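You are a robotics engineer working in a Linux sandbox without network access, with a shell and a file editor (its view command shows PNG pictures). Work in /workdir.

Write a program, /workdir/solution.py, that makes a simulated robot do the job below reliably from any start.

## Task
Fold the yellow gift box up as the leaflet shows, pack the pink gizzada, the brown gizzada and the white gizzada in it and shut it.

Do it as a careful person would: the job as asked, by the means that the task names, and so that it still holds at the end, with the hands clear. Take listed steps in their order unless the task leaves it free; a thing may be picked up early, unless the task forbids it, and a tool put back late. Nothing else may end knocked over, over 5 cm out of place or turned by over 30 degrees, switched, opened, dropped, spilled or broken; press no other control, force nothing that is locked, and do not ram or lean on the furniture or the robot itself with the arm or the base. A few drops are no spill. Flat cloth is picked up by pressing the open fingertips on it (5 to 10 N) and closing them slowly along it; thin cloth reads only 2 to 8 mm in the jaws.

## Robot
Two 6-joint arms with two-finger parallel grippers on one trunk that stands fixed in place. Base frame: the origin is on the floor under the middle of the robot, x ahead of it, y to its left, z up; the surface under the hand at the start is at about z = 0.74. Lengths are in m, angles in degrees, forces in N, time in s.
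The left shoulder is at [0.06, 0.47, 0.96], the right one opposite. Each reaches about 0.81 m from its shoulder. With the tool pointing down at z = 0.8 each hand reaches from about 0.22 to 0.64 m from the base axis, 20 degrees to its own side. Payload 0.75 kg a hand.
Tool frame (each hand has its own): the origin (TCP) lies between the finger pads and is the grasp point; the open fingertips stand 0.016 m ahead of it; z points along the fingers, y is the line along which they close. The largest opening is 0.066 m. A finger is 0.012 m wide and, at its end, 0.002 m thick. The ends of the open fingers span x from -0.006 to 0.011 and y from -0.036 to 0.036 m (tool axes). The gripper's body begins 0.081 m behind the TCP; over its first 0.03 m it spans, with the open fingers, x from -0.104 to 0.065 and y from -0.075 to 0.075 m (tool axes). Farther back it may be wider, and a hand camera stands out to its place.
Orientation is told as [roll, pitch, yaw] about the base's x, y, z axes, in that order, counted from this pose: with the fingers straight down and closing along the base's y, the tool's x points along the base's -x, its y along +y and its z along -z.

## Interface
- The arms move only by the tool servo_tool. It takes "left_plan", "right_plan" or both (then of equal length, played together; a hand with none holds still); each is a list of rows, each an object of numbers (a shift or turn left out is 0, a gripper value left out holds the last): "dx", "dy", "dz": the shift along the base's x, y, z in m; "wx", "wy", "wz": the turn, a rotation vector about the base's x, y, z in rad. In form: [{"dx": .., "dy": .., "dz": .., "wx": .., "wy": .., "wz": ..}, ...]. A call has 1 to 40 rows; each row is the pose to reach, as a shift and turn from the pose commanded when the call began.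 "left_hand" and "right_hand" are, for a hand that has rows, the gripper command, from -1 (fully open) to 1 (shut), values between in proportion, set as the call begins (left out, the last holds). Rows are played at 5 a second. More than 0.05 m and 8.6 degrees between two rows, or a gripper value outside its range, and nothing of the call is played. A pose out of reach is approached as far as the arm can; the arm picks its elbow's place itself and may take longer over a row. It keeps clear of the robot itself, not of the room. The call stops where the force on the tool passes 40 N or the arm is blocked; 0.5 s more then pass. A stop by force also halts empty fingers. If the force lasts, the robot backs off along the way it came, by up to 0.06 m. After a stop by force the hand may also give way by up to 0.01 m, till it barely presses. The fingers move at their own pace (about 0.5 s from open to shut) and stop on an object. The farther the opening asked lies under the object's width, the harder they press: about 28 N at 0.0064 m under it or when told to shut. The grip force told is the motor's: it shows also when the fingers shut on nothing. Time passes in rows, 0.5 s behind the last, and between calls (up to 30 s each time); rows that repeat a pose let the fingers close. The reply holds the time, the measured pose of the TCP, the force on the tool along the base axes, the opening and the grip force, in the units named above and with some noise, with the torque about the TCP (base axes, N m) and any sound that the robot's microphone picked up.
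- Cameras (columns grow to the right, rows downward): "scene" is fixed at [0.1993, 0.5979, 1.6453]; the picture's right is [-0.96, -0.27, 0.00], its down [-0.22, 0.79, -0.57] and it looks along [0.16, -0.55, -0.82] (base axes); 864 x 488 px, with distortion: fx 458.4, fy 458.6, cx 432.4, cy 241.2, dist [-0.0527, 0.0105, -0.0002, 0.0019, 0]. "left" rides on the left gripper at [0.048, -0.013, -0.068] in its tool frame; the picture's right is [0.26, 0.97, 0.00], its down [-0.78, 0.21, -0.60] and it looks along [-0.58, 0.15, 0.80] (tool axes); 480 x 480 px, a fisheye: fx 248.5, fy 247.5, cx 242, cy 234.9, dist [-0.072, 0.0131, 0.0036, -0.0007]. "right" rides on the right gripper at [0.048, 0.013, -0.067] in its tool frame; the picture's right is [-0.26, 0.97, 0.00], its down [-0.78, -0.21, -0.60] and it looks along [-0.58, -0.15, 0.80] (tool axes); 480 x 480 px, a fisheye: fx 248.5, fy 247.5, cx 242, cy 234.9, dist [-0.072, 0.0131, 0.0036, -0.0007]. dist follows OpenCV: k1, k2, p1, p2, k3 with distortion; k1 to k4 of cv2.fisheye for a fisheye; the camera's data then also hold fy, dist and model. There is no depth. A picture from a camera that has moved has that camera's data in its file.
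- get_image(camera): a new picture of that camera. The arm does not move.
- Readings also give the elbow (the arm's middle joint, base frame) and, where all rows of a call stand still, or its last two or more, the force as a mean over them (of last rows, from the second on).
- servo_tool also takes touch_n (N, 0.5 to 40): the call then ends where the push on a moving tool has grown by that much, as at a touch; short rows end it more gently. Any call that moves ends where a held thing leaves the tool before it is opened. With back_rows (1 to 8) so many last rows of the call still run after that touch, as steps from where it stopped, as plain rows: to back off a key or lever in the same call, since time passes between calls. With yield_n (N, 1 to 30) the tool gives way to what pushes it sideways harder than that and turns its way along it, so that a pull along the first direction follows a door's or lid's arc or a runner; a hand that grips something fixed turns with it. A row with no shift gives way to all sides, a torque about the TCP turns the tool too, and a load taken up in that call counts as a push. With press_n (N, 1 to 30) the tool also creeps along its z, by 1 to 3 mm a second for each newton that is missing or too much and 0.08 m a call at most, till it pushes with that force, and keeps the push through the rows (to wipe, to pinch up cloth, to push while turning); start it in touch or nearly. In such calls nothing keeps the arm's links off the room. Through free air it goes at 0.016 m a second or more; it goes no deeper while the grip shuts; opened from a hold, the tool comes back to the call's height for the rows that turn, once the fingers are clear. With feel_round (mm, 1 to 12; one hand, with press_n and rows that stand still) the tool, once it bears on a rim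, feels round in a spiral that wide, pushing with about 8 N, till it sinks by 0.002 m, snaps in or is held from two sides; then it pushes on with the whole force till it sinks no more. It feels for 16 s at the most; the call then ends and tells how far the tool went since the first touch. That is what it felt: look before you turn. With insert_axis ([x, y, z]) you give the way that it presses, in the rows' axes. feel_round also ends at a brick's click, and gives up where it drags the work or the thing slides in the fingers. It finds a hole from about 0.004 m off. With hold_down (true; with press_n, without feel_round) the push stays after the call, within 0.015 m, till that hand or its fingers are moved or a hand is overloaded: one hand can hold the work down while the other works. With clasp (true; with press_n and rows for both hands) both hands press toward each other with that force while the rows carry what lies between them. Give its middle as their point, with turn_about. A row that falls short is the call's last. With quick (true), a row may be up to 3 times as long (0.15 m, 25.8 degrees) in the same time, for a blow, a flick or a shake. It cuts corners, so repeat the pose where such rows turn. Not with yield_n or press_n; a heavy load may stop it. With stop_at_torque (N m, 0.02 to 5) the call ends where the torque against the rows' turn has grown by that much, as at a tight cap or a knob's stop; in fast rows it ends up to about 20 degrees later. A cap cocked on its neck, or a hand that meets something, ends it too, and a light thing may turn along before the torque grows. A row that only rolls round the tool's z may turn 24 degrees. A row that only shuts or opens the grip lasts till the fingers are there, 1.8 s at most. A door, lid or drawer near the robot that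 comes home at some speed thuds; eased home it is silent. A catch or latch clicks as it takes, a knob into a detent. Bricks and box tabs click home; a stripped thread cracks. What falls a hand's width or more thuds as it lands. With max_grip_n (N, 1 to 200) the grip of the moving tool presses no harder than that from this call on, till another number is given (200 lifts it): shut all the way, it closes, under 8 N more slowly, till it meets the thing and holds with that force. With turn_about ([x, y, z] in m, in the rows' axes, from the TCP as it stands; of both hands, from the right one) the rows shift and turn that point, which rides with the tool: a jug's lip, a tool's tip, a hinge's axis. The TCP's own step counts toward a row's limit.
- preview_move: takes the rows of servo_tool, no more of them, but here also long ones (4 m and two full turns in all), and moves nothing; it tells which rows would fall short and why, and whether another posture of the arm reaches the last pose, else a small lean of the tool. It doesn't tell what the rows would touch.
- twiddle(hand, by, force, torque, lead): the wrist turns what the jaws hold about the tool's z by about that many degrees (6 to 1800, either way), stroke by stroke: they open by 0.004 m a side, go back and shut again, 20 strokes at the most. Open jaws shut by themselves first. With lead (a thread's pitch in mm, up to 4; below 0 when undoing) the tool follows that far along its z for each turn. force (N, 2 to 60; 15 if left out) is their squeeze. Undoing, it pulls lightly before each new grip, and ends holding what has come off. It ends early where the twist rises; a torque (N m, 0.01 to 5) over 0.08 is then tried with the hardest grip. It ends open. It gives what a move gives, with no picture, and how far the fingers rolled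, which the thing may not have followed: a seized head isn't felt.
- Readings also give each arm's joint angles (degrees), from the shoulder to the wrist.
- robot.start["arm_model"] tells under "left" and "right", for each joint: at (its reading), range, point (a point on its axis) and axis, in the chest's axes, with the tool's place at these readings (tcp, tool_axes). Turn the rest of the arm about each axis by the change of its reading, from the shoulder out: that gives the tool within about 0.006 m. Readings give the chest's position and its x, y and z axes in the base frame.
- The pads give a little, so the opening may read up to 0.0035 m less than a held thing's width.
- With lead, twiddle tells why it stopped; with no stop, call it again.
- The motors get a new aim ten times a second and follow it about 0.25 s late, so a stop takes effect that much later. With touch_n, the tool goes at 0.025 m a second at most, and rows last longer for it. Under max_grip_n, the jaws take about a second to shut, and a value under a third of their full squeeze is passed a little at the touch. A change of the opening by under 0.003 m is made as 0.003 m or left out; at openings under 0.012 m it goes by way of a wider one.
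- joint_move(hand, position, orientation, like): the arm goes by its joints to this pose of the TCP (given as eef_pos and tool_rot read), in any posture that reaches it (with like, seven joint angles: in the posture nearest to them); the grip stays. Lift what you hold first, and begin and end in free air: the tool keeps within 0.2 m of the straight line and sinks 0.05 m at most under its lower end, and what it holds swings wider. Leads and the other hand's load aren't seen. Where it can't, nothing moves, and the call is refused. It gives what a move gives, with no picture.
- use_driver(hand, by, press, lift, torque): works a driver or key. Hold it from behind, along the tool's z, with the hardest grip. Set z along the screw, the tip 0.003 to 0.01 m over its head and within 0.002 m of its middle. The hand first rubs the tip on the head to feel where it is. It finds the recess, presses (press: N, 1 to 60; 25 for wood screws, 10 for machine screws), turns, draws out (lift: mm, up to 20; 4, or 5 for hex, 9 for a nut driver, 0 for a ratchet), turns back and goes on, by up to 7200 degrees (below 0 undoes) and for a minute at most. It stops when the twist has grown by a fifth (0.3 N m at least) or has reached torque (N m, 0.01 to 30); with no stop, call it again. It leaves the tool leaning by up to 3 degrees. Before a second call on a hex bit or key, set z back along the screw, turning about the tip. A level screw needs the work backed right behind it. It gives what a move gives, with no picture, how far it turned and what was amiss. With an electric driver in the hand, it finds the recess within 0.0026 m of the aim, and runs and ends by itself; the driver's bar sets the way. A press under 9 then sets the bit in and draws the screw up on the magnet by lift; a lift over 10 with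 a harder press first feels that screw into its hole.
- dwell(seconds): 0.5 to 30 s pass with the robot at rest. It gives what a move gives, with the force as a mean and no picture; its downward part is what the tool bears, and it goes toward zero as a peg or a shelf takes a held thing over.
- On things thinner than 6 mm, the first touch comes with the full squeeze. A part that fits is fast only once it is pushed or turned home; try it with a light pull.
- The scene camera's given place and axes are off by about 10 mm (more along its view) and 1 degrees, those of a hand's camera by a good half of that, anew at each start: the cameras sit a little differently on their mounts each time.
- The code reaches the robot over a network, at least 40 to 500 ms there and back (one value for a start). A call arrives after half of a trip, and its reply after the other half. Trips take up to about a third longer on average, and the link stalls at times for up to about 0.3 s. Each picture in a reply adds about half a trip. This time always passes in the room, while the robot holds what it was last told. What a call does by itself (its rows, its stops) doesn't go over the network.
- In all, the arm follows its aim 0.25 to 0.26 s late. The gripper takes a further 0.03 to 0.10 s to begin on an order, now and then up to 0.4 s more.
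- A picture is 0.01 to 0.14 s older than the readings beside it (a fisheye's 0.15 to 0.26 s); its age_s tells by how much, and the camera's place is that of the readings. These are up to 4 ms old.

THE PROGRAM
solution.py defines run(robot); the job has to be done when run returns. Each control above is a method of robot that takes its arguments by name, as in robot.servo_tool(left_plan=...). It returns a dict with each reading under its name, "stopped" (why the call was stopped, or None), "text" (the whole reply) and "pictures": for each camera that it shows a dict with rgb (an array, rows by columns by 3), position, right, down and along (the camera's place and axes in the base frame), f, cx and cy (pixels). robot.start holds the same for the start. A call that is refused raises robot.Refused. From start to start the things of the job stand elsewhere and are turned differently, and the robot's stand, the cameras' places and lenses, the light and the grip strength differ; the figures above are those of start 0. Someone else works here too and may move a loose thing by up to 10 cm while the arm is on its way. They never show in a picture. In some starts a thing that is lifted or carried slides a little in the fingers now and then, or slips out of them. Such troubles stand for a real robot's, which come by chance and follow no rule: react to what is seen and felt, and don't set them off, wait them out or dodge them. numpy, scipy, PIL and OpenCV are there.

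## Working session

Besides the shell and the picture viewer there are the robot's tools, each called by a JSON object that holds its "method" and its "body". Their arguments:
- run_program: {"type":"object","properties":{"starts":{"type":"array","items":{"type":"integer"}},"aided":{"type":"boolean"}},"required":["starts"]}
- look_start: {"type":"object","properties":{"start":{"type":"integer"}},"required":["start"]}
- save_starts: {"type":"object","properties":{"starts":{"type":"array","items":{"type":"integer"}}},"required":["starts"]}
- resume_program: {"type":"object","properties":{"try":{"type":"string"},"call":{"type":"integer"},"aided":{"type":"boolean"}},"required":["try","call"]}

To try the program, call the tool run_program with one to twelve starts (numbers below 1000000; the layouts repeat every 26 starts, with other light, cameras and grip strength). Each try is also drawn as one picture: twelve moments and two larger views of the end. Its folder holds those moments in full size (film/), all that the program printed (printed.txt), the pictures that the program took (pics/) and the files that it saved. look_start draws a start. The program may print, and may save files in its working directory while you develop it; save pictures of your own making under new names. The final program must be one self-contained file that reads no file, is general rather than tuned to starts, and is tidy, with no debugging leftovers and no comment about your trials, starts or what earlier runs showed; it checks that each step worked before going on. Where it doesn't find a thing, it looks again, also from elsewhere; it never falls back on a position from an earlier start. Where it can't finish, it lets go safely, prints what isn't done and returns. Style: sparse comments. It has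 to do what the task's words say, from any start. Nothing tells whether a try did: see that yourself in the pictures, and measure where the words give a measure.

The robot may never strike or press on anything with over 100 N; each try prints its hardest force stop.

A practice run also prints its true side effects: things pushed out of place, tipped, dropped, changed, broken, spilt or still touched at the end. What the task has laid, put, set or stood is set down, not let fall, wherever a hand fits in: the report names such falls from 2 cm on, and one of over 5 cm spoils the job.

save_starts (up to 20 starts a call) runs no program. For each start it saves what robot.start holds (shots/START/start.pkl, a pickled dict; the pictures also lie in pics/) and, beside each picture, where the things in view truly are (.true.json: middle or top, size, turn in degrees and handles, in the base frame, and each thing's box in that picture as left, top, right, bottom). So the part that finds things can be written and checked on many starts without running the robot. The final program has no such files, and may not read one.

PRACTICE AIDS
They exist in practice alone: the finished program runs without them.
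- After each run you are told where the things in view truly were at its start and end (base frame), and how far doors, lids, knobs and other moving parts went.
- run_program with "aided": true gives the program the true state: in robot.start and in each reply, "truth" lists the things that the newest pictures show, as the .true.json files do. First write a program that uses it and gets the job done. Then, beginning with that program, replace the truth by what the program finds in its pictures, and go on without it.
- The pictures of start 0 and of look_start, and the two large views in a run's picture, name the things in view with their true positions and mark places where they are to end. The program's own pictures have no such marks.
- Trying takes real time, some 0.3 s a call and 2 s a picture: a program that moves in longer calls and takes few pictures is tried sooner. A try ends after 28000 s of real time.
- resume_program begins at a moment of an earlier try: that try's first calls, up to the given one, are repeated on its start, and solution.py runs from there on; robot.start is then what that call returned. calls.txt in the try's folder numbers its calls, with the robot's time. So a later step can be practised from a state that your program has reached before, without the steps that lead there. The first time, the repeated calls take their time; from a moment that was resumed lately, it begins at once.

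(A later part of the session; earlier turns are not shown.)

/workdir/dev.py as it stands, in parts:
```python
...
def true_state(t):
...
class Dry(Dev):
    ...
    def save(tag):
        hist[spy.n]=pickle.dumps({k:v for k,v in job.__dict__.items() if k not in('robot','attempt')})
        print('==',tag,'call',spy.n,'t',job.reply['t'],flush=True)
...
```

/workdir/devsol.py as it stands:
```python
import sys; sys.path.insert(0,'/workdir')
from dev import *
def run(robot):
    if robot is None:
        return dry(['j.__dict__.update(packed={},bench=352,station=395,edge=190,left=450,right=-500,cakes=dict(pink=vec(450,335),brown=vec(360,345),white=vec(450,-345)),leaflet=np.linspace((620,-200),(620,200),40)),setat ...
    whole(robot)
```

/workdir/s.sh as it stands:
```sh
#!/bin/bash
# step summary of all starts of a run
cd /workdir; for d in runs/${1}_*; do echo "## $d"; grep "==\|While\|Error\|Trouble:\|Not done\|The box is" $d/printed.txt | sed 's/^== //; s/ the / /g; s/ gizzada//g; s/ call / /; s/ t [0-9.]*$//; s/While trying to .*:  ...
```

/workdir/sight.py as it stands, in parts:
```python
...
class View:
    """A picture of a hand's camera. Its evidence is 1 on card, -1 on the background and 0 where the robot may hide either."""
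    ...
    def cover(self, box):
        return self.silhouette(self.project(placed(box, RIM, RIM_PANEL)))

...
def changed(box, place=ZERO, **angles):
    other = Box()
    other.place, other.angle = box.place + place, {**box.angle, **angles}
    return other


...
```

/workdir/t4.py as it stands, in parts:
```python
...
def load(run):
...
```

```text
truly, at the start (base frame, m): yellow gift box middle [0.379, 0.105, 0.741], turned -81.0 degrees; pink gizzada middle [0.401, 0.431, 0.749], turned 163.0 degrees; yellow gift box inside top [0.383, 0.105, 0.743], turned -81.0 degrees; brown gizzada middle [0.241, 0.31, 0.749], turned -12.0 degrees; white gizzada middle [0.468, -0.283, 0.749], turned -43.0 degrees; yellow gift box left inner wall middle [0.351, 0.289, 0.741], turned to 0.0 degrees (shut 90.0, open 0.0); yellow gift box left wall top middle [0.355, 0.263, 0.741], turned to 0.0 degrees (shut 90.0, open 0.0); yellow gift box left outer wall middle [0.359, 0.236, 0.741], turned to -0.0 degrees (shut 90.0, open 0.0); yellow gift box left front ear middle [0.287, 0.219, 0.741], turned to -0.0 degrees (shut 90.0, open 0.0); yellow gift box left back ear middle [0.433, 0.241, 0.741], turned to 0.0 degrees (shut 90.0, open 0.0); yellow gift box right front ear middle [0.325, -0.032, 0.741], turned to -0.0 degrees (shut 90.0, open 0.0); yellow gift box right outer wall middle [0.399, -0.026, 0.741], turned to -0.0 degrees (shut 90.0, open 0.0); yellow gift box left lid wing middle [0.511, 0.24, 0.741], turned to 0.0 degrees (shut 90.0, open 0.0); yellow gift box right wall top middle [0.403, -0.053, 0.741], turned to 0.0 degrees (shut 90.0, open 0.0); yellow gift box right inner wall middle [0.407, -0.08, 0.741], turned to 0.0 degrees (shut 90.0, open 0.0);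 yellow gift box front wall middle [0.305, 0.093, 0.741], turned to 0.0 degrees (shut 90.0, open 0.0)
truly, at the end (base frame, m): yellow gift box right wall top middle [0.395, -0.086, 0.79], turned to 79.8 degrees (shut 90.0, open 0.0); yellow gift box left wall top middle [0.397, 0.124, 0.79], turned to 80.5 degrees (shut 90.0, open 0.0); yellow gift box right lid wing middle [0.395, -0.076, 0.77], turned to 96.3 degrees (shut 90.0, open 0.0); yellow gift box right inner wall middle [0.395, -0.082, 0.767], turned to 99.2 degrees (shut 90.0, open 0.0); yellow gift box right outer wall middle [0.395, -0.089, 0.766], turned to 89.5 degrees (shut 90.0, open 0.0); yellow gift box left lid wing middle [0.397, 0.114, 0.77], turned to 96.3 degrees (shut 90.0, open 0.0); yellow gift box left inner wall middle [0.397, 0.121, 0.767], turned to 98.5 degrees (shut 90.0, open 0.0); yellow gift box left outer wall middle [0.397, 0.128, 0.766], turned to 89.5 degrees (shut 90.0, open 0.0); yellow gift box lid middle [0.396, 0.019, 0.787], turned to 91.1 degrees (shut 90.0, open 0.0); yellow gift box back wall middle [0.447, 0.019, 0.766], turned to 91.6 degrees (shut 90.0, open 0.0); yellow gift box front wall middle [0.344, 0.02, 0.765], turned to 88.9 degrees (shut 90.0, open 0.0); gift box leaflet middle [0.766, -0.04, 0.873], turned -91.0 degrees
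truly, parts that move: yellow gift box left inner wall turns from 90 (shut) to 0 (open) degrees: 0 at the start, -0.1 to 108.9 on the way, 98.5 at the end; yellow gift box left wall top turns from 90 (shut) to 0 (open) degrees: 0 at the start, 0 to 98.7 on the way, 80.5 at the end; yellow gift box left outer wall turns from 90 (shut) to 0 (open) degrees: -0 at the start, -0 to 90.7 on the way, 89.5 at the end; yellow gift box left front ear turns from 90 (shut) to 0 (open) degrees: -0 at the start, -74.2 to 172 on the way, 89.4 at the end; yellow gift box left back ear turns from 90 (shut) to 0 (open) degrees: 0 at the start, -32.7 to 172 on the way, 89.5 at the end; yellow gift box right front ear turns from 90 (shut) to 0 (open) degrees: -0 at the start, -74.2 to 172 on the way, 89.4 at the end; yellow gift box right outer wall turns from 90 (shut) to 0 (open) degrees: -0 at the start, -0.6 to 90.7 on the way, 89.5 at the end; yellow gift box left lid wing turns from 90 (shut) to 0 (open) degrees: 0 at the start, 0 to 172 on the way, 96.3 at the end
The box is folded, packed and shut.

start 46: the program ran to its end; ended at 1057 s after 654 calls; force stops 0; side effects: none; picture: runs/079_start46/film.png
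truly, at the start (base frame, m): yellow gift box middle [0.43, 0.016, 0.741], turned 82.0 degrees; pink gizzada middle [0.317, 0.225, 0.749], turned -105.0 degrees; yellow gift box inside top [0.426, 0.017, 0.743], turned 82.0 degrees; brown gizzada middle [0.581, 0.227, 0.749], turned 161.0 degrees; white gizzada middle [0.373, -0.283, 0.749], turned -9.0 degrees; yellow gift box left back ear middle [0.338, -0.099, 0.741], turned to 0.0 degrees (shut 90.0, open 0.0); yellow gift box left lid wing middle [0.264, -0.075, 0.741], turned to 0.0 degrees (shut 90.0, open 0.0); yellow gift box left wall top middle [0.406, -0.142, 0.741], turned to 0.0 degrees (shut 90.0, open 0.0); yellow gift box left inner wall middle [0.403, -0.168, 0.741], turned to 0.0 degrees (shut 90.0, open 0.0); yellow gift box left outer wall middle [0.41, -0.115, 0.741], turned to -0.0 degrees (shut 90.0, open 0.0); yellow gift box right lid wing middle [0.297, 0.151, 0.741], turned to 0.0 degrees (shut 90.0, open 0.0); yellow gift box right back ear middle [0.375, 0.153, 0.741], turned to 0.0 degrees (shut 90.0, open 0.0); yellow gift box left front ear middle [0.485, -0.12, 0.741], turned to -0.0 degrees (shut 90.0, open 0.0); yellow gift box back wall middle [0.355, 0.027, 0.741], turned to -0.0 degrees (shut 90.0, open 0.0); yellow gift box lid middle [0.282, 0.038, 0.741], turned to -0.0 degrees (shut 90.0, open 0.0); yellow gift box right outer wall middle [0.449, 0.147, 0.741], turned to -0.0 degrees (shut 90.0, open 0.0)
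truly, at the end (base frame, m): yellow gift box middle [0.405, 0.015, 0.741], turned -91.0 degrees; pink gizzada middle [0.412, 0.078, 0.752], turned -170.0 degrees; yellow gift box inside top [0.409, 0.015, 0.743], turned -91.0 degrees; brown gizzada middle [0.411, -0.043, 0.752], turned 165.0 degrees; white gizzada middle [0.408, 0.019, 0.752], turned -13.0 degrees; yellow gift box right lid wing middle [0.436, -0.078, 0.84], turned to 103.5 degrees (shut 90.0, open 0.0); yellow gift box left lid wing middle [0.438, 0.109, 0.84], turned to 98.2 degrees (shut 90.0, open 0.0); yellow gift box tuck flap middle [0.432, 0.014, 0.893], turned to 77.2 degrees (shut 90.0, open 0.0); yellow gift box right wall top middle [0.404, -0.09, 0.79], turned to 81.3 degrees (shut 90.0, open 0.0); yellow gift box left wall top middle [0.406, 0.12, 0.79], turned to 80.2 degrees (shut 90.0, open 0.0); yellow gift box lid middle [0.454, 0.014, 0.839], turned to 1.4 degrees (shut 90.0, open 0.0); yellow gift box right inner wall middle [0.404, -0.086, 0.767], turned to 97.8 degrees (shut 90.0, open 0.0); yellow gift box right outer wall middle [0.403, -0.093, 0.766], turned to 89.5 degrees (shut 90.0, open 0.0); yellow gift box left inner wall middle [0.406, 0.116, 0.767], turned to 98.8 degrees (shut 90.0, open 0.0); yellow gift box left outer wall middle [0.406, 0.124, 0.766], turned to 89.5 degrees (shut 90.0, open 0.0); yellow gift box back wall middle [0.456, 0.014, 0.766], turned to 90.6 degrees (shut 90.0, open 0.0)
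truly, parts that move: yellow gift box left back ear turns from 90 (shut) to 0 (open) degrees: 0 at the start, -48.3 to 172 on the way, 89.4 at the end; yellow gift box left lid wing turns from 90 (shut) to 0 (open) degrees: 0 at the start, 0 to 172 on the way, 98.2 at the end; yellow gift box left wall top turns from 90 (shut) to 0 (open) degrees: 0 at the start, 0 to 98.8 on the way, 80.2 at the end; yellow gift box left inner wall turns from 90 (shut) to 0 (open) degrees: 0 at the start, 0 to 105.2 on the way, 98.8 at the end; yellow gift box left outer wall turns from 90 (shut) to 0 (open) degrees: -0 at the start, -0 to 90.8 on the way, 89.5 at the end; yellow gift box right lid wing turns from 90 (shut) to 0 (open) degrees: 0 at the start, -11.1 to 172 on the way, 103.5 at the end; yellow gift box right back ear turns from 90 (shut) to 0 (open) degrees: 0 at the start, -48.3 to 172 on the way, 89.4 at the end; yellow gift box left front ear turns from 90 (shut) to 0 (open) degrees: -0 at the start, -71.3 to 172 on the way, 89.4 at the end
While trying to pack the white gizzada: the white gizzada is no longer where it was.
Not done: could not fold the right wing (several attempts have failed), so the box is not folded, packed and shut.

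start 48: the program ran to its end; ended at 912 s after 515 calls; force stops 0; side effects: none; picture: runs/079_start48/film.png
truly, at the start (base frame, m): yellow gift box middle [0.337, -0.035, 0.741], turned -88.0 degrees; pink gizzada middle [0.285, 0.345, 0.749], turned -114.0 degrees; yellow gift box inside top [0.341, -0.035, 0.743], turned -88.0 degrees; brown gizzada middle [0.434, 0.212, 0.749], turned -131.0 degrees; white gizzada middle [0.42, -0.29, 0.749], turned 139.0 degrees; yellow gift box right outer wall middle [0.341, -0.167, 0.741], turned to -0.0 degrees (shut 90.0, open 0.0); yellow gift box left inner wall middle [0.33, 0.151, 0.741], turned to 0.0 degrees (shut 90.0, open 0.0); yellow gift box right front ear middle [0.267, -0.165, 0.741], turned to -0.0 degrees (shut 90.0, open 0.0); yellow gift box right wall top middle [0.342, -0.195, 0.741], turned to 0.0 degrees (shut 90.0, open 0.0); yellow gift box right inner wall middle [0.343, -0.221, 0.741], turned to 0.0 degrees (shut 90.0, open 0.0); yellow gift box left back ear middle [0.406, 0.095, 0.741], turned to 0.0 degrees (shut 90.0, open 0.0); yellow gift box left wall top middle [0.331, 0.125, 0.741], turned to 0.0 degrees (shut 90.0, open 0.0); yellow gift box right back ear middle [0.415, -0.159, 0.741], turned to 0.0 degrees (shut 90.0, open 0.0); yellow gift box front wall middle [0.261, -0.038, 0.741], turned to 0.0 degrees (shut 90.0, open 0.0); yellow gift box left lid wing middle [0.483, 0.085, 0.741], turned to 0.0 degrees (shut 90.0, open 0.0); yellow gift box left outer wall middle [0.332, 0.098, 0.741], turned to -0.0 degrees (shut 90.0, open 0.0)
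truly, at the end (base frame, m): yellow gift box middle [0.404, 0.006, 0.741], turned -91.0 degrees; yellow gift box inside top [0.408, 0.006, 0.743], turned -91.0 degrees; yellow gift box right wall top middle [0.403, -0.099, 0.79], turned to 80.1 degrees (shut 90.0, open 0.0); yellow gift box left wall top middle [0.406, 0.111, 0.79], turned to 82.3 degrees (shut 90.0, open 0.0); yellow gift box right lid wing middle [0.403, -0.09, 0.77], turned to 94.6 degrees (shut 90.0, open 0.0); yellow gift box left lid wing middle [0.405, 0.101, 0.77], turned to 96.2 degrees (shut 90.0, open 0.0); yellow gift box right inner wall middle [0.403, -0.096, 0.767], turned to 98.9 degrees (shut 90.0, open 0.0); yellow gift box right outer wall middle [0.403, -0.103, 0.766], turned to 89.5 degrees (shut 90.0, open 0.0); yellow gift box left inner wall middle [0.406, 0.107, 0.767], turned to 96.8 degrees (shut 90.0, open 0.0); yellow gift box left outer wall middle [0.406, 0.114, 0.766], turned to 89.5 degrees (shut 90.0, open 0.0); yellow gift box lid middle [0.404, 0.006, 0.787], turned to 91.1 degrees (shut 90.0, open 0.0); yellow gift box back wall middle [0.455, 0.005, 0.766], turned to 91.5 degrees (shut 90.0, open 0.0); yellow gift box tuck flap middle [0.355, 0.006, 0.764], turned to 88.4 degrees (shut 90.0, open 0.0); yellow gift box front wall middle [0.352, 0.007, 0.765], turned to 89.0 degrees (shut 90.0, open 0.0); gift box leaflet middle [0.734, 0.062, 0.873], turned -91.0 degrees
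truly, parts that move: yellow gift box right outer wall turns from 90 (shut) to 0 (open) degrees: -0 at the start, -2.5 to 90.7 on the way, 89.5 at the end; yellow gift box left inner wall turns from 90 (shut) to 0 (open) degrees: 0 at the start, 0 to 108.4 on the way, 96.8 at the end; yellow gift box right front ear turns from 90 (shut) to 0 (open) degrees: -0 at the start, -72 to 172 on the way, 89.4 at the end; yellow gift box right wall top turns from 90 (shut) to 0 (open) degrees: 0 at the start, 0 to 99.1 on the way, 80.1 at the end; yellow gift box right inner wall turns from 90 (shut) to 0 (open) degrees: 0 at the start, 0 to 109 on the way, 98.9 at the end; yellow gift box left back ear turns from 90 (shut) to 0 (open) degrees: 0 at the start, -27.8 to 172 on the way, 89.4 at the end; yellow gift box left wall top turns from 90 (shut) to 0 (open) degrees: 0 at the start, 0 to 98.6 on the way, 82.3 at the end; yellow gift box right back ear turns from 90 (shut) to 0 (open) degrees: 0 at the start, -27.8 to 172 on the way, 89.4 at the end
The box is folded, packed and shut.

start 51: the program ran to its end; ended at 952 s after 504 calls; force stops 0; side effects: none; picture: runs/079_start51/film.png
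truly, at the start (base frame, m): yellow gift box middle [0.343, -0.057, 0.741], turned -102.0 degrees; pink gizzada middle [0.439, 0.229, 0.749], turned 2.0 degrees; yellow gift box inside top [0.347, -0.058, 0.743], turned -102.0 degrees; brown gizzada middle [0.518, 0.304, 0.749], turned -20.0 degrees; white gizzada middle [0.382, -0.343, 0.749], turned -96.0 degrees; yellow gift box right outer wall middle [0.315, -0.187, 0.741], turned to -0.0 degrees (shut 90.0, open 0.0); yellow gift box right wall top middle [0.309, -0.213, 0.741], turned to 0.0 degrees (shut 90.0, open 0.0); yellow gift box right front ear middle [0.244, -0.166, 0.741], turned to -0.0 degrees (shut 90.0, open 0.0); yellow gift box left wall top middle [0.376, 0.099, 0.741], turned to 0.0 degrees (shut 90.0, open 0.0); yellow gift box left inner wall middle [0.382, 0.125, 0.741], turned to 0.0 degrees (shut 90.0, open 0.0); yellow gift box left front ear middle [0.297, 0.083, 0.741], turned to -0.0 degrees (shut 90.0, open 0.0); yellow gift box right back ear middle [0.389, -0.197, 0.741], turned to 0.0 degrees (shut 90.0, open 0.0); yellow gift box left outer wall middle [0.37, 0.073, 0.741], turned to -0.0 degrees (shut 90.0, open 0.0); yellow gift box right inner wall middle [0.304, -0.239, 0.741], turned to 0.0 degrees (shut 90.0, open 0.0); yellow gift box front wall middle [0.269, -0.041, 0.741], turned to 0.0 degrees (shut 90.0, open 0.0); yellow gift box back wall middle [0.417, -0.073, 0.741], turned to -0.0 degrees (shut 90.0, open 0.0)
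truly, at the end (base frame, m): yellow gift box left wall top middle [0.392, 0.115, 0.79], turned to 82.0 degrees (shut 90.0, open 0.0); yellow gift box right wall top middle [0.399, -0.095, 0.79], turned to 85.5 degrees (shut 90.0, open 0.0); yellow gift box left lid wing middle [0.393, 0.105, 0.77], turned to 97.2 degrees (shut 90.0, open 0.0); yellow gift box left inner wall middle [0.392, 0.112, 0.767], turned to 97.0 degrees (shut 90.0, open 0.0); yellow gift box right lid wing middle [0.399, -0.084, 0.77], turned to 97.4 degrees (shut 90.0, open 0.0); yellow gift box left outer wall middle [0.392, 0.119, 0.766], turned to 89.5 degrees (shut 90.0, open 0.0); yellow gift box right outer wall middle [0.399, -0.098, 0.766], turned to 89.4 degrees (shut 90.0, open 0.0); yellow gift box right inner wall middle [0.399, -0.091, 0.767], turned to 93.6 degrees (shut 90.0, open 0.0); yellow gift box lid middle [0.396, 0.01, 0.787], turned to 91.1 degrees (shut 90.0, open 0.0); yellow gift box back wall middle [0.447, 0.012, 0.766], turned to 91.6 degrees (shut 90.0, open 0.0); yellow gift box front wall middle [0.344, 0.009, 0.765], turned to 88.9 degrees (shut 90.0, open 0.0); yellow gift box tuck flap middle [0.347, 0.008, 0.764], turned to 88.4 degrees (shut 90.0, open 0.0); gift box leaflet middle [0.751, 0.014, 0.873], turned -101.0 degrees
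truly, parts that move: yellow gift box right outer wall turns from 90 (shut) to 0 (open) degrees: -0 at the start, -1.9 to 90.7 on the way, 89.4 at the end; yellow gift box right wall top turns from 90 (shut) to 0 (open) degrees: 0 at the start, 0 to 99.2 on the way, 85.5 at the end; yellow gift box right front ear turns from 90 (shut) to 0 (open) degrees: -0 at the start, -72.4 to 172 on the way, 89.4 at the end; yellow gift box left wall top turns from 90 (shut) to 0 (open) degrees: 0 at the start, 0 to 99.2 on the way, 82 at the end; yellow gift box left inner wall turns from 90 (shut) to 0 (open) degrees: 0 at the start, 0 to 108 on the way, 97 at the end; yellow gift box left front ear turns from 90 (shut) to 0 (open) degrees: -0 at the start, -72.4 to 172 on the way, 89.4 at the end; yellow gift box right back ear turns from 90 (shut) to 0 (open) degrees: 0 at the start, -59.7 to 172 on the way, 89.4 at the end; yellow gift box left outer wall turns from 90 (shut) to 0 (open) degrees: -0 at the start, -0 to 90.7 on the way, 89.5 at the end
The box is folded, packed and shut.
```

```bash
cd /workdir && cp devsol.py solution.py; ls runs/079_start44/pics | tail -8; tail -3 runs/079_start44/calls.txt | cut -c1-300; cat mont.py; python3 - <<'E'
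from PIL import Image
import glob
out=Image.new('RGB',(960,960))
for j,s in enumerate((44,46)):
    fs=sorted(glob.glob(f'/workdir/runs/079_start{s}/pics/*.png'))[-2:]
    for i,f in enumerate(fs): out.paste(Image.open(f),(480*i,480*j)); print(f)
out.save('/workdir/m.png')
E
```

```text
645_left.json
645_left.png
646_right.json
646_right.png
665_left.json
665_left.png
666_right.json
666_right.png
613 1005.5 s servo_tool
614 1005.5 s get_image
615 1005.6 s get_image
import cv2,numpy as np,glob,sys
# mont.py run pattern[,pattern] [cols] [width] [crop x0,y0,x1,y1]
d=glob.glob(f'runs/{sys.argv[1]}*')[0]
f=[]
for p in sys.argv[2].split(','): f+=sorted(glob.glob(f'{d}/pics/*{p}*.png')) if not p.startswith('f') else sorted(glob.glob(f'{d}/film/{p[1:]}*.png'))
cols=int(sys.argv[3]) if len(sys.argv)>3 else 3
W=int(sys.argv[4]) if len(sys.argv)>4 else 500
ims=[]
for x in f:
    i=cv2.imread(x)
    if len(sys.argv)>5 and i.shape[1]>480:
        a=list(map(int,sys.argv[5].split(',')));i=i[a[1]:a[3],a[0]:a[2]]
    i=cv2.resize(i,(W,int(W*i.shape[0]/i.shape[1])),interpolation=cv2.INTER_CUBIC if W>i.shape[1] else cv2.INTER_AREA)
    cv2.putText(i,x.split('/')[-1][:-4],(5,18),0,.55,(0,255,0),2);ims.append(i)
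rows=[]
for k in range(0,len(ims),cols):
    r=ims[k:k+cols];h=max(i.shape[0] for i in r);o=np.zeros((h,W*cols,3),np.uint8)
    for j,i in enumerate(r): o[:i.shape[0],j*W:(j+1)*W]=i
    rows.append(o)
cv2.imwrite('m.png',np.vstack(rows))
/workdir/runs/079_start44/pics/665_left.png
/workdir/runs/079_start44/pics/666_right.png
/workdir/runs/079_start46/pics/707_left.png
/workdir/runs/079_start46/pics/708_right.png
```

View /workdir/m.png

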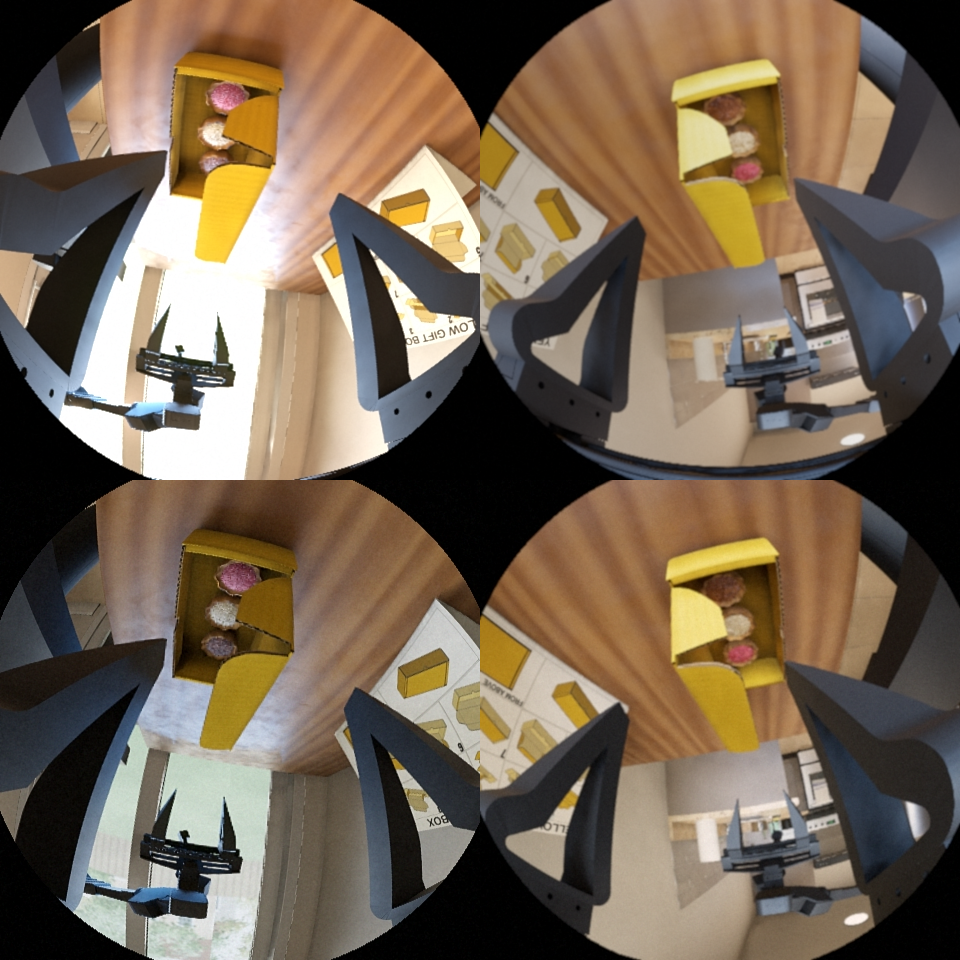

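{"method": "run_program", "body": {"starts": [44,42], "aided": true}}

```text
start 44: the program ran to its end; ended at 940 s after 564 calls; force stops 0; side effects: gift box front is still touched; picture: runs/080_start44/film.png
truly, at the start (base frame, m): yellow gift box middle [0.435, -0.011, 0.741], turned 138.0 degrees; pink gizzada middle [0.303, 0.284, 0.749], turned -36.0 degrees; yellow gift box inside top [0.432, -0.014, 0.743], turned 138.0 degrees; brown gizzada middle [0.395, 0.292, 0.749], turned 24.0 degrees; white gizzada middle [0.316, -0.309, 0.749], turned 116.0 degrees; yellow gift box lid middle [0.334, -0.121, 0.741], turned to -0.0 degrees (shut 90.0, open 0.0); yellow gift box back wall middle [0.384, -0.067, 0.741], turned to -0.0 degrees (shut 90.0, open 0.0); yellow gift box tuck flap middle [0.287, -0.173, 0.741], turned to -0.0 degrees (shut 90.0, open 0.0); yellow gift box right front ear middle [0.391, 0.129, 0.741], turned to -0.0 degrees (shut 90.0, open 0.0); yellow gift box right lid wing middle [0.249, -0.045, 0.741], turned to 0.0 degrees (shut 90.0, open 0.0); yellow gift box left lid wing middle [0.418, -0.199, 0.741], turned to 0.0 degrees (shut 90.0, open 0.0); yellow gift box right back ear middle [0.291, 0.02, 0.741], turned to 0.0 degrees (shut 90.0, open 0.0); yellow gift box left back ear middle [0.479, -0.151, 0.741], turned to 0.0 degrees (shut 90.0, open 0.0); yellow gift box right inner wall middle [0.298, 0.115, 0.741], turned to 0.0 degrees (shut 90.0, open 0.0); yellow gift box right wall top middle [0.317, 0.097, 0.741], turned to 0.0 degrees (shut 90.0, open 0.0); yellow gift box right outer wall middle [0.337, 0.078, 0.741], turned to -0.0 degrees (shut 90.0, open 0.0)
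truly, at the end (base frame, m): yellow gift box middle [0.392, -0.01, 0.742], turned -90.0 degrees; pink gizzada middle [0.549, 0.358, 0.749], turned 174.0 degrees; yellow gift box inside top [0.396, -0.01, 0.743], turned -90.0 degrees; brown gizzada middle [0.376, 0.35, 0.749], turned 53.0 degrees; white gizzada middle [0.316, -0.309, 0.749], turned 116.0 degrees; yellow gift box front wall middle [0.34, -0.01, 0.765], turned to 90.1 degrees (shut 90.0, open 0.0); yellow gift box left inner wall middle [0.392, 0.091, 0.768], turned to 99.1 degrees (shut 90.0, open 0.0); yellow gift box left wall top middle [0.392, 0.095, 0.79], turned to 79.9 degrees (shut 90.0, open 0.0); yellow gift box left outer wall middle [0.392, 0.099, 0.766], turned to 89.5 degrees (shut 90.0, open 0.0); yellow gift box back wall middle [0.443, -0.01, 0.766], turned to 89.7 degrees (shut 90.0, open 0.0); yellow gift box lid middle [0.443, -0.01, 0.84], turned to -0.1 degrees (shut 90.0, open 0.0); yellow gift box left lid wing middle [0.444, 0.104, 0.841], turned to 1.1 degrees (shut 90.0, open 0.0); yellow gift box right inner wall middle [0.391, -0.111, 0.767], turned to 90.5 degrees (shut 90.0, open 0.0); yellow gift box tuck flap middle [0.443, -0.011, 0.91], turned to 0.0 degrees (shut 90.0, open 0.0); yellow gift box right wall top middle [0.391, -0.115, 0.79], turned to 88.7 degrees (shut 90.0, open 0.0); yellow gift box right lid wing middle [0.442, -0.124, 0.841], turned to 2.5 degrees (shut 90.0, open 0.0)
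truly, parts that move: yellow gift box lid turns from 90 (shut) to 0 (open) degrees: -0 at the start, -2.1 to 9.2 on the way, -0.1 at the end; yellow gift box back wall turns from 90 (shut) to 0 (open) degrees: -0 at the start, -0 to 149.7 on the way, 89.7 at the end; yellow gift box tuck flap turns from 90 (shut) to 0 (open) degrees: -0 at the start, -0 to -0 on the way, 0 at the end; yellow gift box right front ear turns from 90 (shut) to 0 (open) degrees: -0 at the start, -69.3 to 172 on the way, 89.4 at the end; yellow gift box right lid wing turns from 90 (shut) to 0 (open) degrees: 0 at the start, -9.1 to 37 on the way, 2.5 at the end; yellow gift box left lid wing turns from 90 (shut) to 0 (open) degrees: 0 at the start, 0 to 1.3 on the way, 1.1 at the end; yellow gift box right back ear turns from 90 (shut) to 0 (open) degrees: 0 at the start, -34.4 to 172 on the way, 89.4 at the end; yellow gift box left back ear turns from 90 (shut) to 0 (open) degrees: 0 at the start, -34.4 to 172 on the way, 89.4 at the end

start 42: the program ran to its end; ended at 1127 s after 570 calls; force stops 1, the hardest at 40 N; side effects: none; picture: runs/080_start42/film.png
truly, at the start (base frame, m): yellow gift box middle [0.365, 0.013, 0.741], turned 136.0 degrees; pink gizzada middle [0.465, 0.203, 0.749], turned 1.0 degrees; yellow gift box inside top [0.362, 0.011, 0.743], turned 136.0 degrees; brown gizzada middle [0.505, 0.32, 0.749], turned -68.0 degrees; white gizzada middle [0.356, -0.292, 0.749], turned -32.0 degrees; yellow gift box right front ear middle [0.326, 0.155, 0.741], turned to -0.0 degrees (shut 90.0, open 0.0); yellow gift box right wall top middle [0.251, 0.125, 0.741], turned to -0.0 degrees (shut 90.0, open 0.0); yellow gift box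 right outer wall middle [0.271, 0.106, 0.741], turned to -0.0 degrees (shut 90.0, open 0.0); yellow gift box right inner wall middle [0.232, 0.144, 0.741], turned to -0.0 degrees (shut 90.0, open 0.0); yellow gift box front wall middle [0.418, 0.067, 0.741], turned to 0.0 degrees (shut 90.0, open 0.0); yellow gift box left lid wing middle [0.341, -0.174, 0.741], turned to 0.0 degrees (shut 90.0, open 0.0); yellow gift box left back ear middle [0.404, -0.129, 0.741], turned to 0.0 degrees (shut 90.0, open 0.0); yellow gift box lid middle [0.26, -0.093, 0.741], turned to -0.0 degrees (shut 90.0, open 0.0); yellow gift box back wall middle [0.312, -0.041, 0.741], turned to -0.0 degrees (shut 90.0, open 0.0); yellow gift box tuck flap middle [0.211, -0.143, 0.741], turned to 0.0 degrees (shut 90.0, open 0.0); yellow gift box right back ear middle [0.223, 0.049, 0.741], turned to 0.0 degrees (shut 90.0, open 0.0)
truly, at the end (base frame, m): yellow gift box right wall top middle [0.395, -0.091, 0.79], turned to 79.9 degrees (shut 90.0, open 0.0); yellow gift box left wall top middle [0.393, 0.119, 0.79], turned to 80.6 degrees (shut 90.0, open 0.0); yellow gift box right lid wing middle [0.395, -0.081, 0.77], turned to 97.0 degrees (shut 90.0, open 0.0); yellow gift box left lid wing middle [0.393, 0.109, 0.77], turned to 97.4 degrees (shut 90.0, open 0.0); yellow gift box right inner wall middle [0.395, -0.088, 0.767], turned to 99.1 degrees (shut 90.0, open 0.0); yellow gift box right outer wall middle [0.396, -0.095, 0.766], turned to 89.5 degrees (shut 90.0, open 0.0); yellow gift box left inner wall middle [0.393, 0.115, 0.767], turned to 98.4 degrees (shut 90.0, open 0.0); yellow gift box left outer wall middle [0.393, 0.122, 0.766], turned to 89.5 degrees (shut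 90.0, open 0.0); yellow gift box lid middle [0.394, 0.014, 0.787], turned to 91.0 degrees (shut 90.0, open 0.0); yellow gift box back wall middle [0.445, 0.014, 0.766], turned to 91.6 degrees (shut 90.0, open 0.0); yellow gift box tuck flap middle [0.345, 0.013, 0.764], turned to 88.4 degrees (shut 90.0, open 0.0); yellow gift box front wall middle [0.342, 0.013, 0.765], turned to 88.9 degrees (shut 90.0, open 0.0); gift box leaflet middle [0.783, -0.021, 0.873], turned -92.0 degrees
truly, parts that move: yellow gift box right front ear turns from 90 (shut) to 0 (open) degrees: -0 at the start, -73.4 to 172 on the way, 89.4 at the end; yellow gift box right wall top turns from 90 (shut) to 0 (open) degrees: -0 at the start, -0 to 99 on the way, 79.9 at the end; yellow gift box right outer wall turns from 90 (shut) to 0 (open) degrees: -0 at the start, -2.1 to 90.8 on the way, 89.5 at the end; yellow gift box right inner wall turns from 90 (shut) to 0 (open) degrees: -0 at the start, -0 to 102.4 on the way, 99.1 at the end; yellow gift box front wall turns from 90 (shut) to 0 (open) degrees: 0 at the start, 0 to 159.2 on the way, 88.9 at the end; yellow gift box left lid wing turns from 90 (shut) to 0 (open) degrees: 0 at the start, 0 to 172 on the way, 97.4 at the end; yellow gift box left back ear turns from 90 (shut) to 0 (open) degrees: 0 at the start, -51.1 to 172 on the way, 89.5 at the end; yellow gift box lid turns from 90 (shut) to 0 (open) degrees: -0 at the start, -7.3 to 91.1 on the way, 91 at the end
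```

```bash
cd /workdir && ./s.sh 080; cat r.sh; grep -n "press the right\|roll the right" runs/080_start44/printed.txt | head
```

```text
## runs/080_start42
set pink aside 106;set white aside 120;square blank up 134;square blank up 142;square blank up 150;square blank up 158;square blank up 166;lift front wall 174;lift front wall 187;!!force on tool passed its limit at 40 N (the readings are from after stop); commanded pose is now measured on;fold front wall 210;fold back wall 224;fold right ears in 260;fold left ears in 284;raise left side 312;roll left side in 324;raise right side 349;roll right side in 373;stand box in middle 396;pack pink 409;pack brown 426;make room for white 443;pack white 456;fold tuck flap 473;fold left wing 495;fold right wing 515;bend lid 535;shut lid 546;SUCCESS 570;
## runs/080_start44
set pink aside 106;set brown aside 120;square blank up 134;square blank up 142;square blank up 150;square blank up 158;lift front wall 166;lift front wall 179;fold front wall 192;fold back wall 206;fold right ears in 241;fold left ears in 265;raise left side 293;roll left side in 305;raise right side 328;roll right side in 352;stand box in middle 379;roll right side in 392;press right side home 429;roll right side in 447;press right side home 474;press right side home 492;press right side home 510;press right side home 528;press right side home 546;FAILED Traceback (most recent last):;core.Trouble: several attempts have failed;
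#!/bin/bash
# r.sh RUN START [width]
cd /workdir; grep -v "~" runs/${1}_start$2/printed.txt | sed 's/np.float64//g; s/  */ /g; s/\[ /[/g' | cut -c1-${3:-220} | grep -v "^ *$"
203:== roll the right side in call 352 t 606.1
252:== roll the right side in call 392 t 661.7
302:== press the right side home call 429 t 716.2
321:== roll the right side in call 447 t 744.7
359:== press the right side home call 474 t 786.0
380:== press the right side home call 492 t 814.8
400:== press the right side home call 510 t 846.0
425:== press the right side home call 528 t 876.7
445:== press the right side home call 546 t 908.0
```

```bash
cd /workdir && grep "seen\|==" runs/080_start44/printed.txt | cut -c1-150 | tail -42; sed -n '/lift the front wall call 187/,/fold the front wall/p' runs/080_start42/printed.txt | cut -c1-260
```

```text
   seen [365.5  -2.6 271.6] F=17/16
== fold the front wall call 192 t 306.2
   seen [366.2  -2.6 271.6] F=92/92 lfe=-38/-37 rfe=-38/-37
== fold the back wall call 206 t 336.3
   seen [352.8 -17.5 -89.6] 
   seen [348.5  -1.4 -87.7] B=87/86 L=0/1 lbe=-17/-16 rbe=-16/-16 rw=3/2
== fold the right ears in call 241 t 414.7
   seen [393.4 -11.2 -89.9] 
   seen [392.5  -9.9 -90. ] rfe=89/95 rbe=89/nan
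== fold the left ears in call 265 t 460.2
   seen [391.6  -9.9 -90. ] rfe=89/95 rbe=89/95
   seen [392.9 -11.  -90.5] lfe=103/95 lbe=101/nan rfe=89/95 rbe=89/95
== raise the left side call 293 t 510.2
   seen [392.5 -15.7 -91.1] lfe=103/95 lo=47/nan lt=2/nan li=8/nan rfe=89/95 rbe=89/95
== roll the left side in call 305 t 532.6
   seen [393.3 -14.2 -90.8] lo=89/89 lt=80/79 li=99/99 rfe=89/95 rbe=89/95
== raise the right side call 328 t 567.2
   seen [396.1 -13.3 -90.1] rfe=89/95
   seen [400.6 -13.4 -89.8] rfe=89/95 ro=49/nan rt=17/nan ri=-3/nan
== roll the right side in call 352 t 606.1
   seen [401.  -15.  -89.7] ro=83/89 rt=80/82 ri=99/97
== stand the box in the middle call 379 t 646.7
   seen [393.   18.4 -89.8] lo=93/90
   seen [394.3  18.9 -89.3] ro=64/89
== roll the right side in call 392 t 661.7
   seen [396.3  -9.  -89.7] ro=70/90
   seen [395.5 -11.1 -90.4] ro=73/89 rt=85/88 ri=99/92
== press the right side home call 429 t 716.2
   seen [393.7 -11.2 -90.6] B=86/90 L=3/-0 ro=72/90 rt=86/89 ri=99/92
== roll the right side in call 447 t 744.7
   seen [393.1 -11.7 -90.9] F=93/90 B=86/90 L=3/-0 ro=72/89 rt=89/87 ri=99/92
== press the right side home call 474 t 786.0
   seen [393.4 -11.7 -90.9] F=93/90 B=86/90 L=4/-0 ro=72/89 rt=85/91 ri=99/88
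== press the right side home call 492 t 814.8
   seen [393.3 -12.3 -90.6] B=86/90 L=4/-0 ro=93/89 rt=92/91 ri=99/89
== press the right side home call 510 t 846.0
   seen [394.  -12.6 -90.4] B=86/90 L=4/-0 ro=81/89 rt=91/91 ri=98/89
== press the right side home call 528 t 876.7
   seen [394.8 -12.5 -90.1] B=87/90 L=4/-0 ro=90/89 rt=80/89 ri=99/90
== press the right side home call 546 t 908.0
   seen [393.3 -13.1 -91.1] B=87/90 L=4/-0 ro=80/89 rt=91/88 ri=98/90
== FAILED Traceback (most recent call last):
== lift the front wall call 187 t 354.5
   hover {-1: np.float64(1.9), 1: np.float64(2.5)} {-1: np.float64(2.733329741544007), 1: np.float64(3.238131102767804)}
192 grip | l [-72 -70   4] e[ 0 -2  2] w57 g10 | r [ 72 -70   5] e[ 0 -2  2] w58 g13 | box d[-1.5 -0.8] 0.3 
194 lift | l [-70 -70  16] e[ 2 -7  0] w43 g0 | r [ 71 -66  16] e[-2 -2  0] w45 g0 | box d[-1.6 -0.5] 0.4 F=8
  !! stopped in row 2 (right hand): the force on the tool passed its limit at 40 N (the readings are from after the stop); the commanded pose is now the measured one []
    q left [ 57.  26. 113.  23.  24. -55.]
    q right [ 58.  26. 113.  22.  21. -61.]
While trying to lift the front wall: a move was cut short (stopped in row 2 (right hand): the force on the tool passed its limit at 40 N (the readings are from after the stop); the commanded pose is now the measured one).
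   agreement 0.983
210 looked | l [-141   19  211] e[0 1 2] w66 g0 | r [140  17 210] e[0 1 0] w64 g0 | box d[-1.4  0.1] 0.3 
   seen [358.6   0.6 270.5] F=8/8
== fold the front wall call 210 t 394.8
```

```bash
cd /workdir && ls runs/080_start44/*.pkl | tail -22 | tr '\n' ' '; cat > t16.py <<'E'
import sys,pickle,glob
from dev import *
d=sys.argv[1]; ims=[]
for n in sys.argv[2:]:
    v=pickle.load(open(f'runs/{d}/view{int(n):03d}.pkl','rb'))
    V=View(v['picture'],v['arms'],v['k'])
    rgb=v['picture']['rgb'][...,::-1].copy()
    ev=np.zeros_like(rgb);ev[V.evidence>0]=(0,220,220);ev[V.evidence<0]=(120,40,40)
    x,A,_,_=true_state(v['truth']);b=changed(v['box'],x-v['box'].place,**A)
    c=cv2.findContours(V.cover(b),cv2.RETR_LIST,cv2.CHAIN_APPROX_NONE)[0];cv2.drawContours(ev,c,-1,(0,0,255),1)
    ims.append(np.vstack([cv2.resize(i[20:330,100:380],None,fx=1.4,fy=1.4) for i in (rgb,ev)]))
cv2.imwrite('m.png',np.hstack(ims))
E
python3 t16.py 080_start44 391 392 429
```

```text
runs/080_start44/view379.pkl runs/080_start44/view383.pkl runs/080_start44/view391.pkl runs/080_start44/view392.pkl runs/080_start44/view399.pkl runs/080_start44/view402.pkl runs/080_start44/view426.pkl runs/080_start44/view429.pkl runs/080_start44/view444.pkl runs/080_start44/view447.pkl runs/080_start44/view471.pkl runs/080_start44/view474.pkl runs/080_start44/view489.pkl runs/080_start44/view492.pkl runs/080_start44/view507.pkl runs/080_start44/view510.pkl runs/080_start44/view525.pkl runs/080_start44/view528.pkl runs/080_start44/view543.pkl runs/080_start44/view546.pkl runs/080_start44/view561.pkl runs/080_start44/view564.pkl 
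```

View /workdir/m.png

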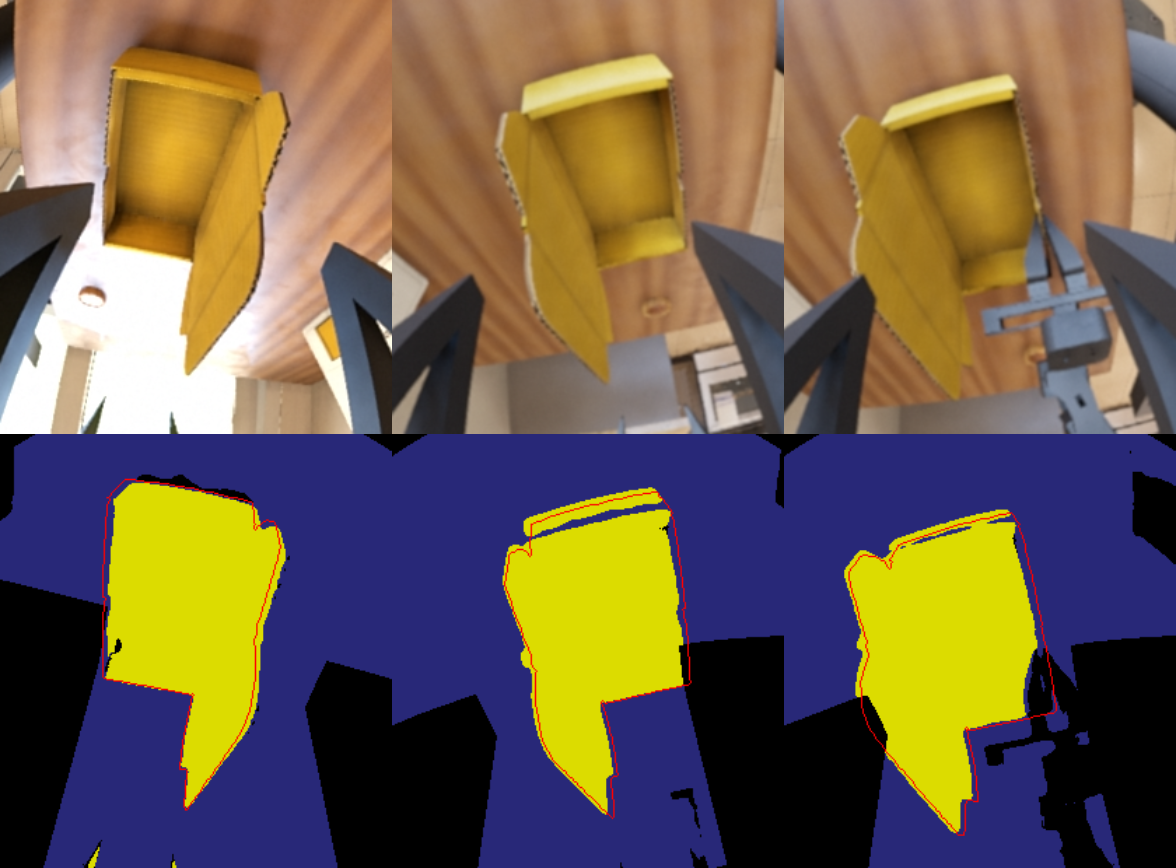

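```bash
cd /workdir && for f in t8 t9 t12; do echo "# $f"; head -c 900 $f.py; done; for r in 067 070 073 080; do for d in runs/${r}_*; do echo $d $(ls $d/view*.pkl 2>/dev/null | wc -l) $(grep -c "seen" $d/printed.txt); done; done; grep -n "def observe" -A22 eyes.py; grep -n "def locate" -A26 sight.py
```

```text
# t8
import sys,time
from dev import *
import cam,geo
for i in map(int,sys.argv[1:]) if sys.argv[1:] else range(26):
    T=cam.truth(i);b=T['yellow gift box']
    r=FakeRobot();r.start=pickle.load(open(f'/workdir/shots/{i}/start.pkl','rb'));j=Dry(r);j.verbose=len(sys.argv)>1
    j.box.place=vec(*np.array(b['centre'][:2])*1000,b['yaw'])
    j.cakes={n:vec(*T[n+' gizzada']['centre'][:2])*1000 for n in CAKES}
    edge=EDGE=dict(zip((5,12,15,21),(276,276,276,290))).get(i,180)
    far=placed(j.box,RIM,RIM_PANEL)[:,0].max()
    j.edge,j.left,j.right=edge,420,-560;j.leaflet=np.linspace((max(edge+450,far+15),-200),(max(edge+450,far+15),200),40)
    j.packed={};j.bench=max(352,edge+120);j.station=max(395,j.bench)
    j.stand_by(NAME);j.look();o=[];t=time.time()
    while (step:=j.next_fold())[0]!='lift the front wall' and len(o)<12:
        try: step[2](*step[3:]);j.look();o.append(step[0].split()[2][# t9
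from t1 import *
from dev import *
import glob
def truebox(d,box):
    b=changed(box);b.angle.update(true_state(d['truth'])[1]);return b
def show(v,b):
    im=v.picture['rgb'][:,:,::-1].copy();s=v.evidence*(2.*v.cover(b)-1);o=overlay(v,b);o[(s<0)&(v.evidence>0)]=(255,0,0);o[(s<0)&(v.evidence<0)]=(255,0,255)
    return np.vstack([im[:330],o[:330]])
if __name__=='__main__':
  run=sys.argv[1];ims=[]
  for a in sys.argv[2:]:
    ns,*h=a.split(':');D=[pickle.load(open(glob.glob(f'runs/{run}*/view{n}.pkl')[0],'rb')) for n in ns.split(',')]
    V=[View(d['picture'],d['arms'],d['k']) for d in D];b=locate(V,D[0]['box'],h)
    print(a,b.place,{n:round(x) for n,x in b.angle.items()},round(agreement(V,b),3));ims+=[show(v,b) for v in V]
  tile(ims,4)
# t12
import sys,glob
from dev import *
run=sys.argv[1]
hist=pickle.load(open(f'runs/{run}/hist.pkl','rb'));J=pickle.loads(hist[min(hist)])
views=[]
for f in sorted(glob.glob(f'runs/{run}/view*.pkl')):
    d=pickle.load(open(f,'rb'))
    if d['n']>min(hist) or d['n']<10: continue
    for k in NAME: d['arms'][k].errors=J['arm'][k].errors
    views.append(View(d['picture'],d['arms'],d['k']))
points=grid((100,-620),(900,620),2.,0)
tot=np.zeros(points.shape);cnt=np.zeros(points.shape[:2])
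for v in views:
    rgb,seen=plan_view(v,points,55);w=seen/norm(v.camera[0]-points)**6*1e15
    tot+=rgb*w[...,None];cnt+=w
im=(tot/(cnt[...,None]+1e-9))[::-1,::-1]
cv2.imwrite('m.png',cv2.resize(im[...,::-1],None,fx=1.6,fy=1.6))
print(len(views),table_bounds(views))
runs/067_start1 50 7
runs/067_start11 50 7
runs/067_start15 71 13
runs/067_start8 63 19
runs/070_start0 84 28
runs/070_start1 87 30
runs/070_start11 94 33
runs/070_start12 52 8
runs/070_start15 83 27
runs/070_start24 82 29
runs/070_start7 92 32
runs/070_start8 87 30
runs/073_start12 85 34
runs/073_start17 101 36
runs/073_start21 87 27
runs/073_start23 101 36
runs/073_start24 82 27
runs/073_start3 82 27
runs/080_start42 92 32
runs/080_start44 88 31
109:    def observe(self, hands, hinges):
110-        """Brings the box's place and angles up to date; gives the pictures."""
111-        for p, lean in LOOKOUTS:
112-            self.travel({k: Frame(*self.box.place[:2], -90).way(k, p, 0, 0, lean) for k in hands}, 0, opening=66)
113-            self.synchronise(hands)
114-            views = self.views(hands)
115-            for free, moved in ((hinges, False), (hinges, True), (HINGES, False)):
116-                box = locate(views, search(views, self.box) if moved else self.box, free)
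117-                print('   agreement', round(agreement(views, box), 3))
118-                if agreement(views, box) > .92:
119-                    self.box = box
120-                    self.note('looked')
121-                    return views
122-        raise Trouble('the box does not look as it should')
181:def locate(views, box, hinges):
182-    """Fits the box to the pictures; the given hinges may be anywhere, the others are near their last angles."""
183-    expected, box = box.angle, climb(views, box, (8, 4, 2))[1]
184-    for _ in range(2 * bool(hinges)):
185-        for name in hinges:
186-            trials = [changed(box, **{name: a}) for a in (box.angle[name], *range(-60 if name[-1] == 'e' else -8, 150, 4))]
187-            box = max(trials, key=lambda t: sum(v.score(t) for v in views) - 3 * abs(t.angle[name] - expected[name]))
188-        box = climb(views, box, (4, 2))[1]
189-    spread = np.r_[10, 10, 5, [15 if name in hinges else 2 for name in HINGES], np.tile(np.repeat([.8, .15], 3), len(views))]
190-
191-    def unpack(x):
192-        cameras = [shifted(view.camera, by) for view, by in zip(views, x[3 + len(HINGES):].reshape(-1, 6))]
193-        return changed(box, x[:3], **{name: box.angle[name] + by for name, by in zip(HINGES, x[3:])}), cameras
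194-
195-    def residuals(x):
196-        trial, cameras = unpack(x)
197-        return np.concatenate([v.misfit(trial, e, c) for v, e, c in zip(views, edges, cameras)] + [x / spread])
198-    x = np.zeros(len(spread))
199-    for reach in (7, 4, 2):
200-        trial, cameras = unpack(x)
201-        edges = [view.edges(trial, reach, camera) for view, camera in zip(views, cameras)]
202-        x = robustly(residuals, x, sum(len(e.panel) for e in edges), max(reach / 4, .6), rounds=2)[0]
203-    return unpack(x)[0]
204-
205-
206-def sight(view, box):
207-    """Where the camera truly was as seen from the flat blank, with the covariance of that; None if it can't be told."""
```

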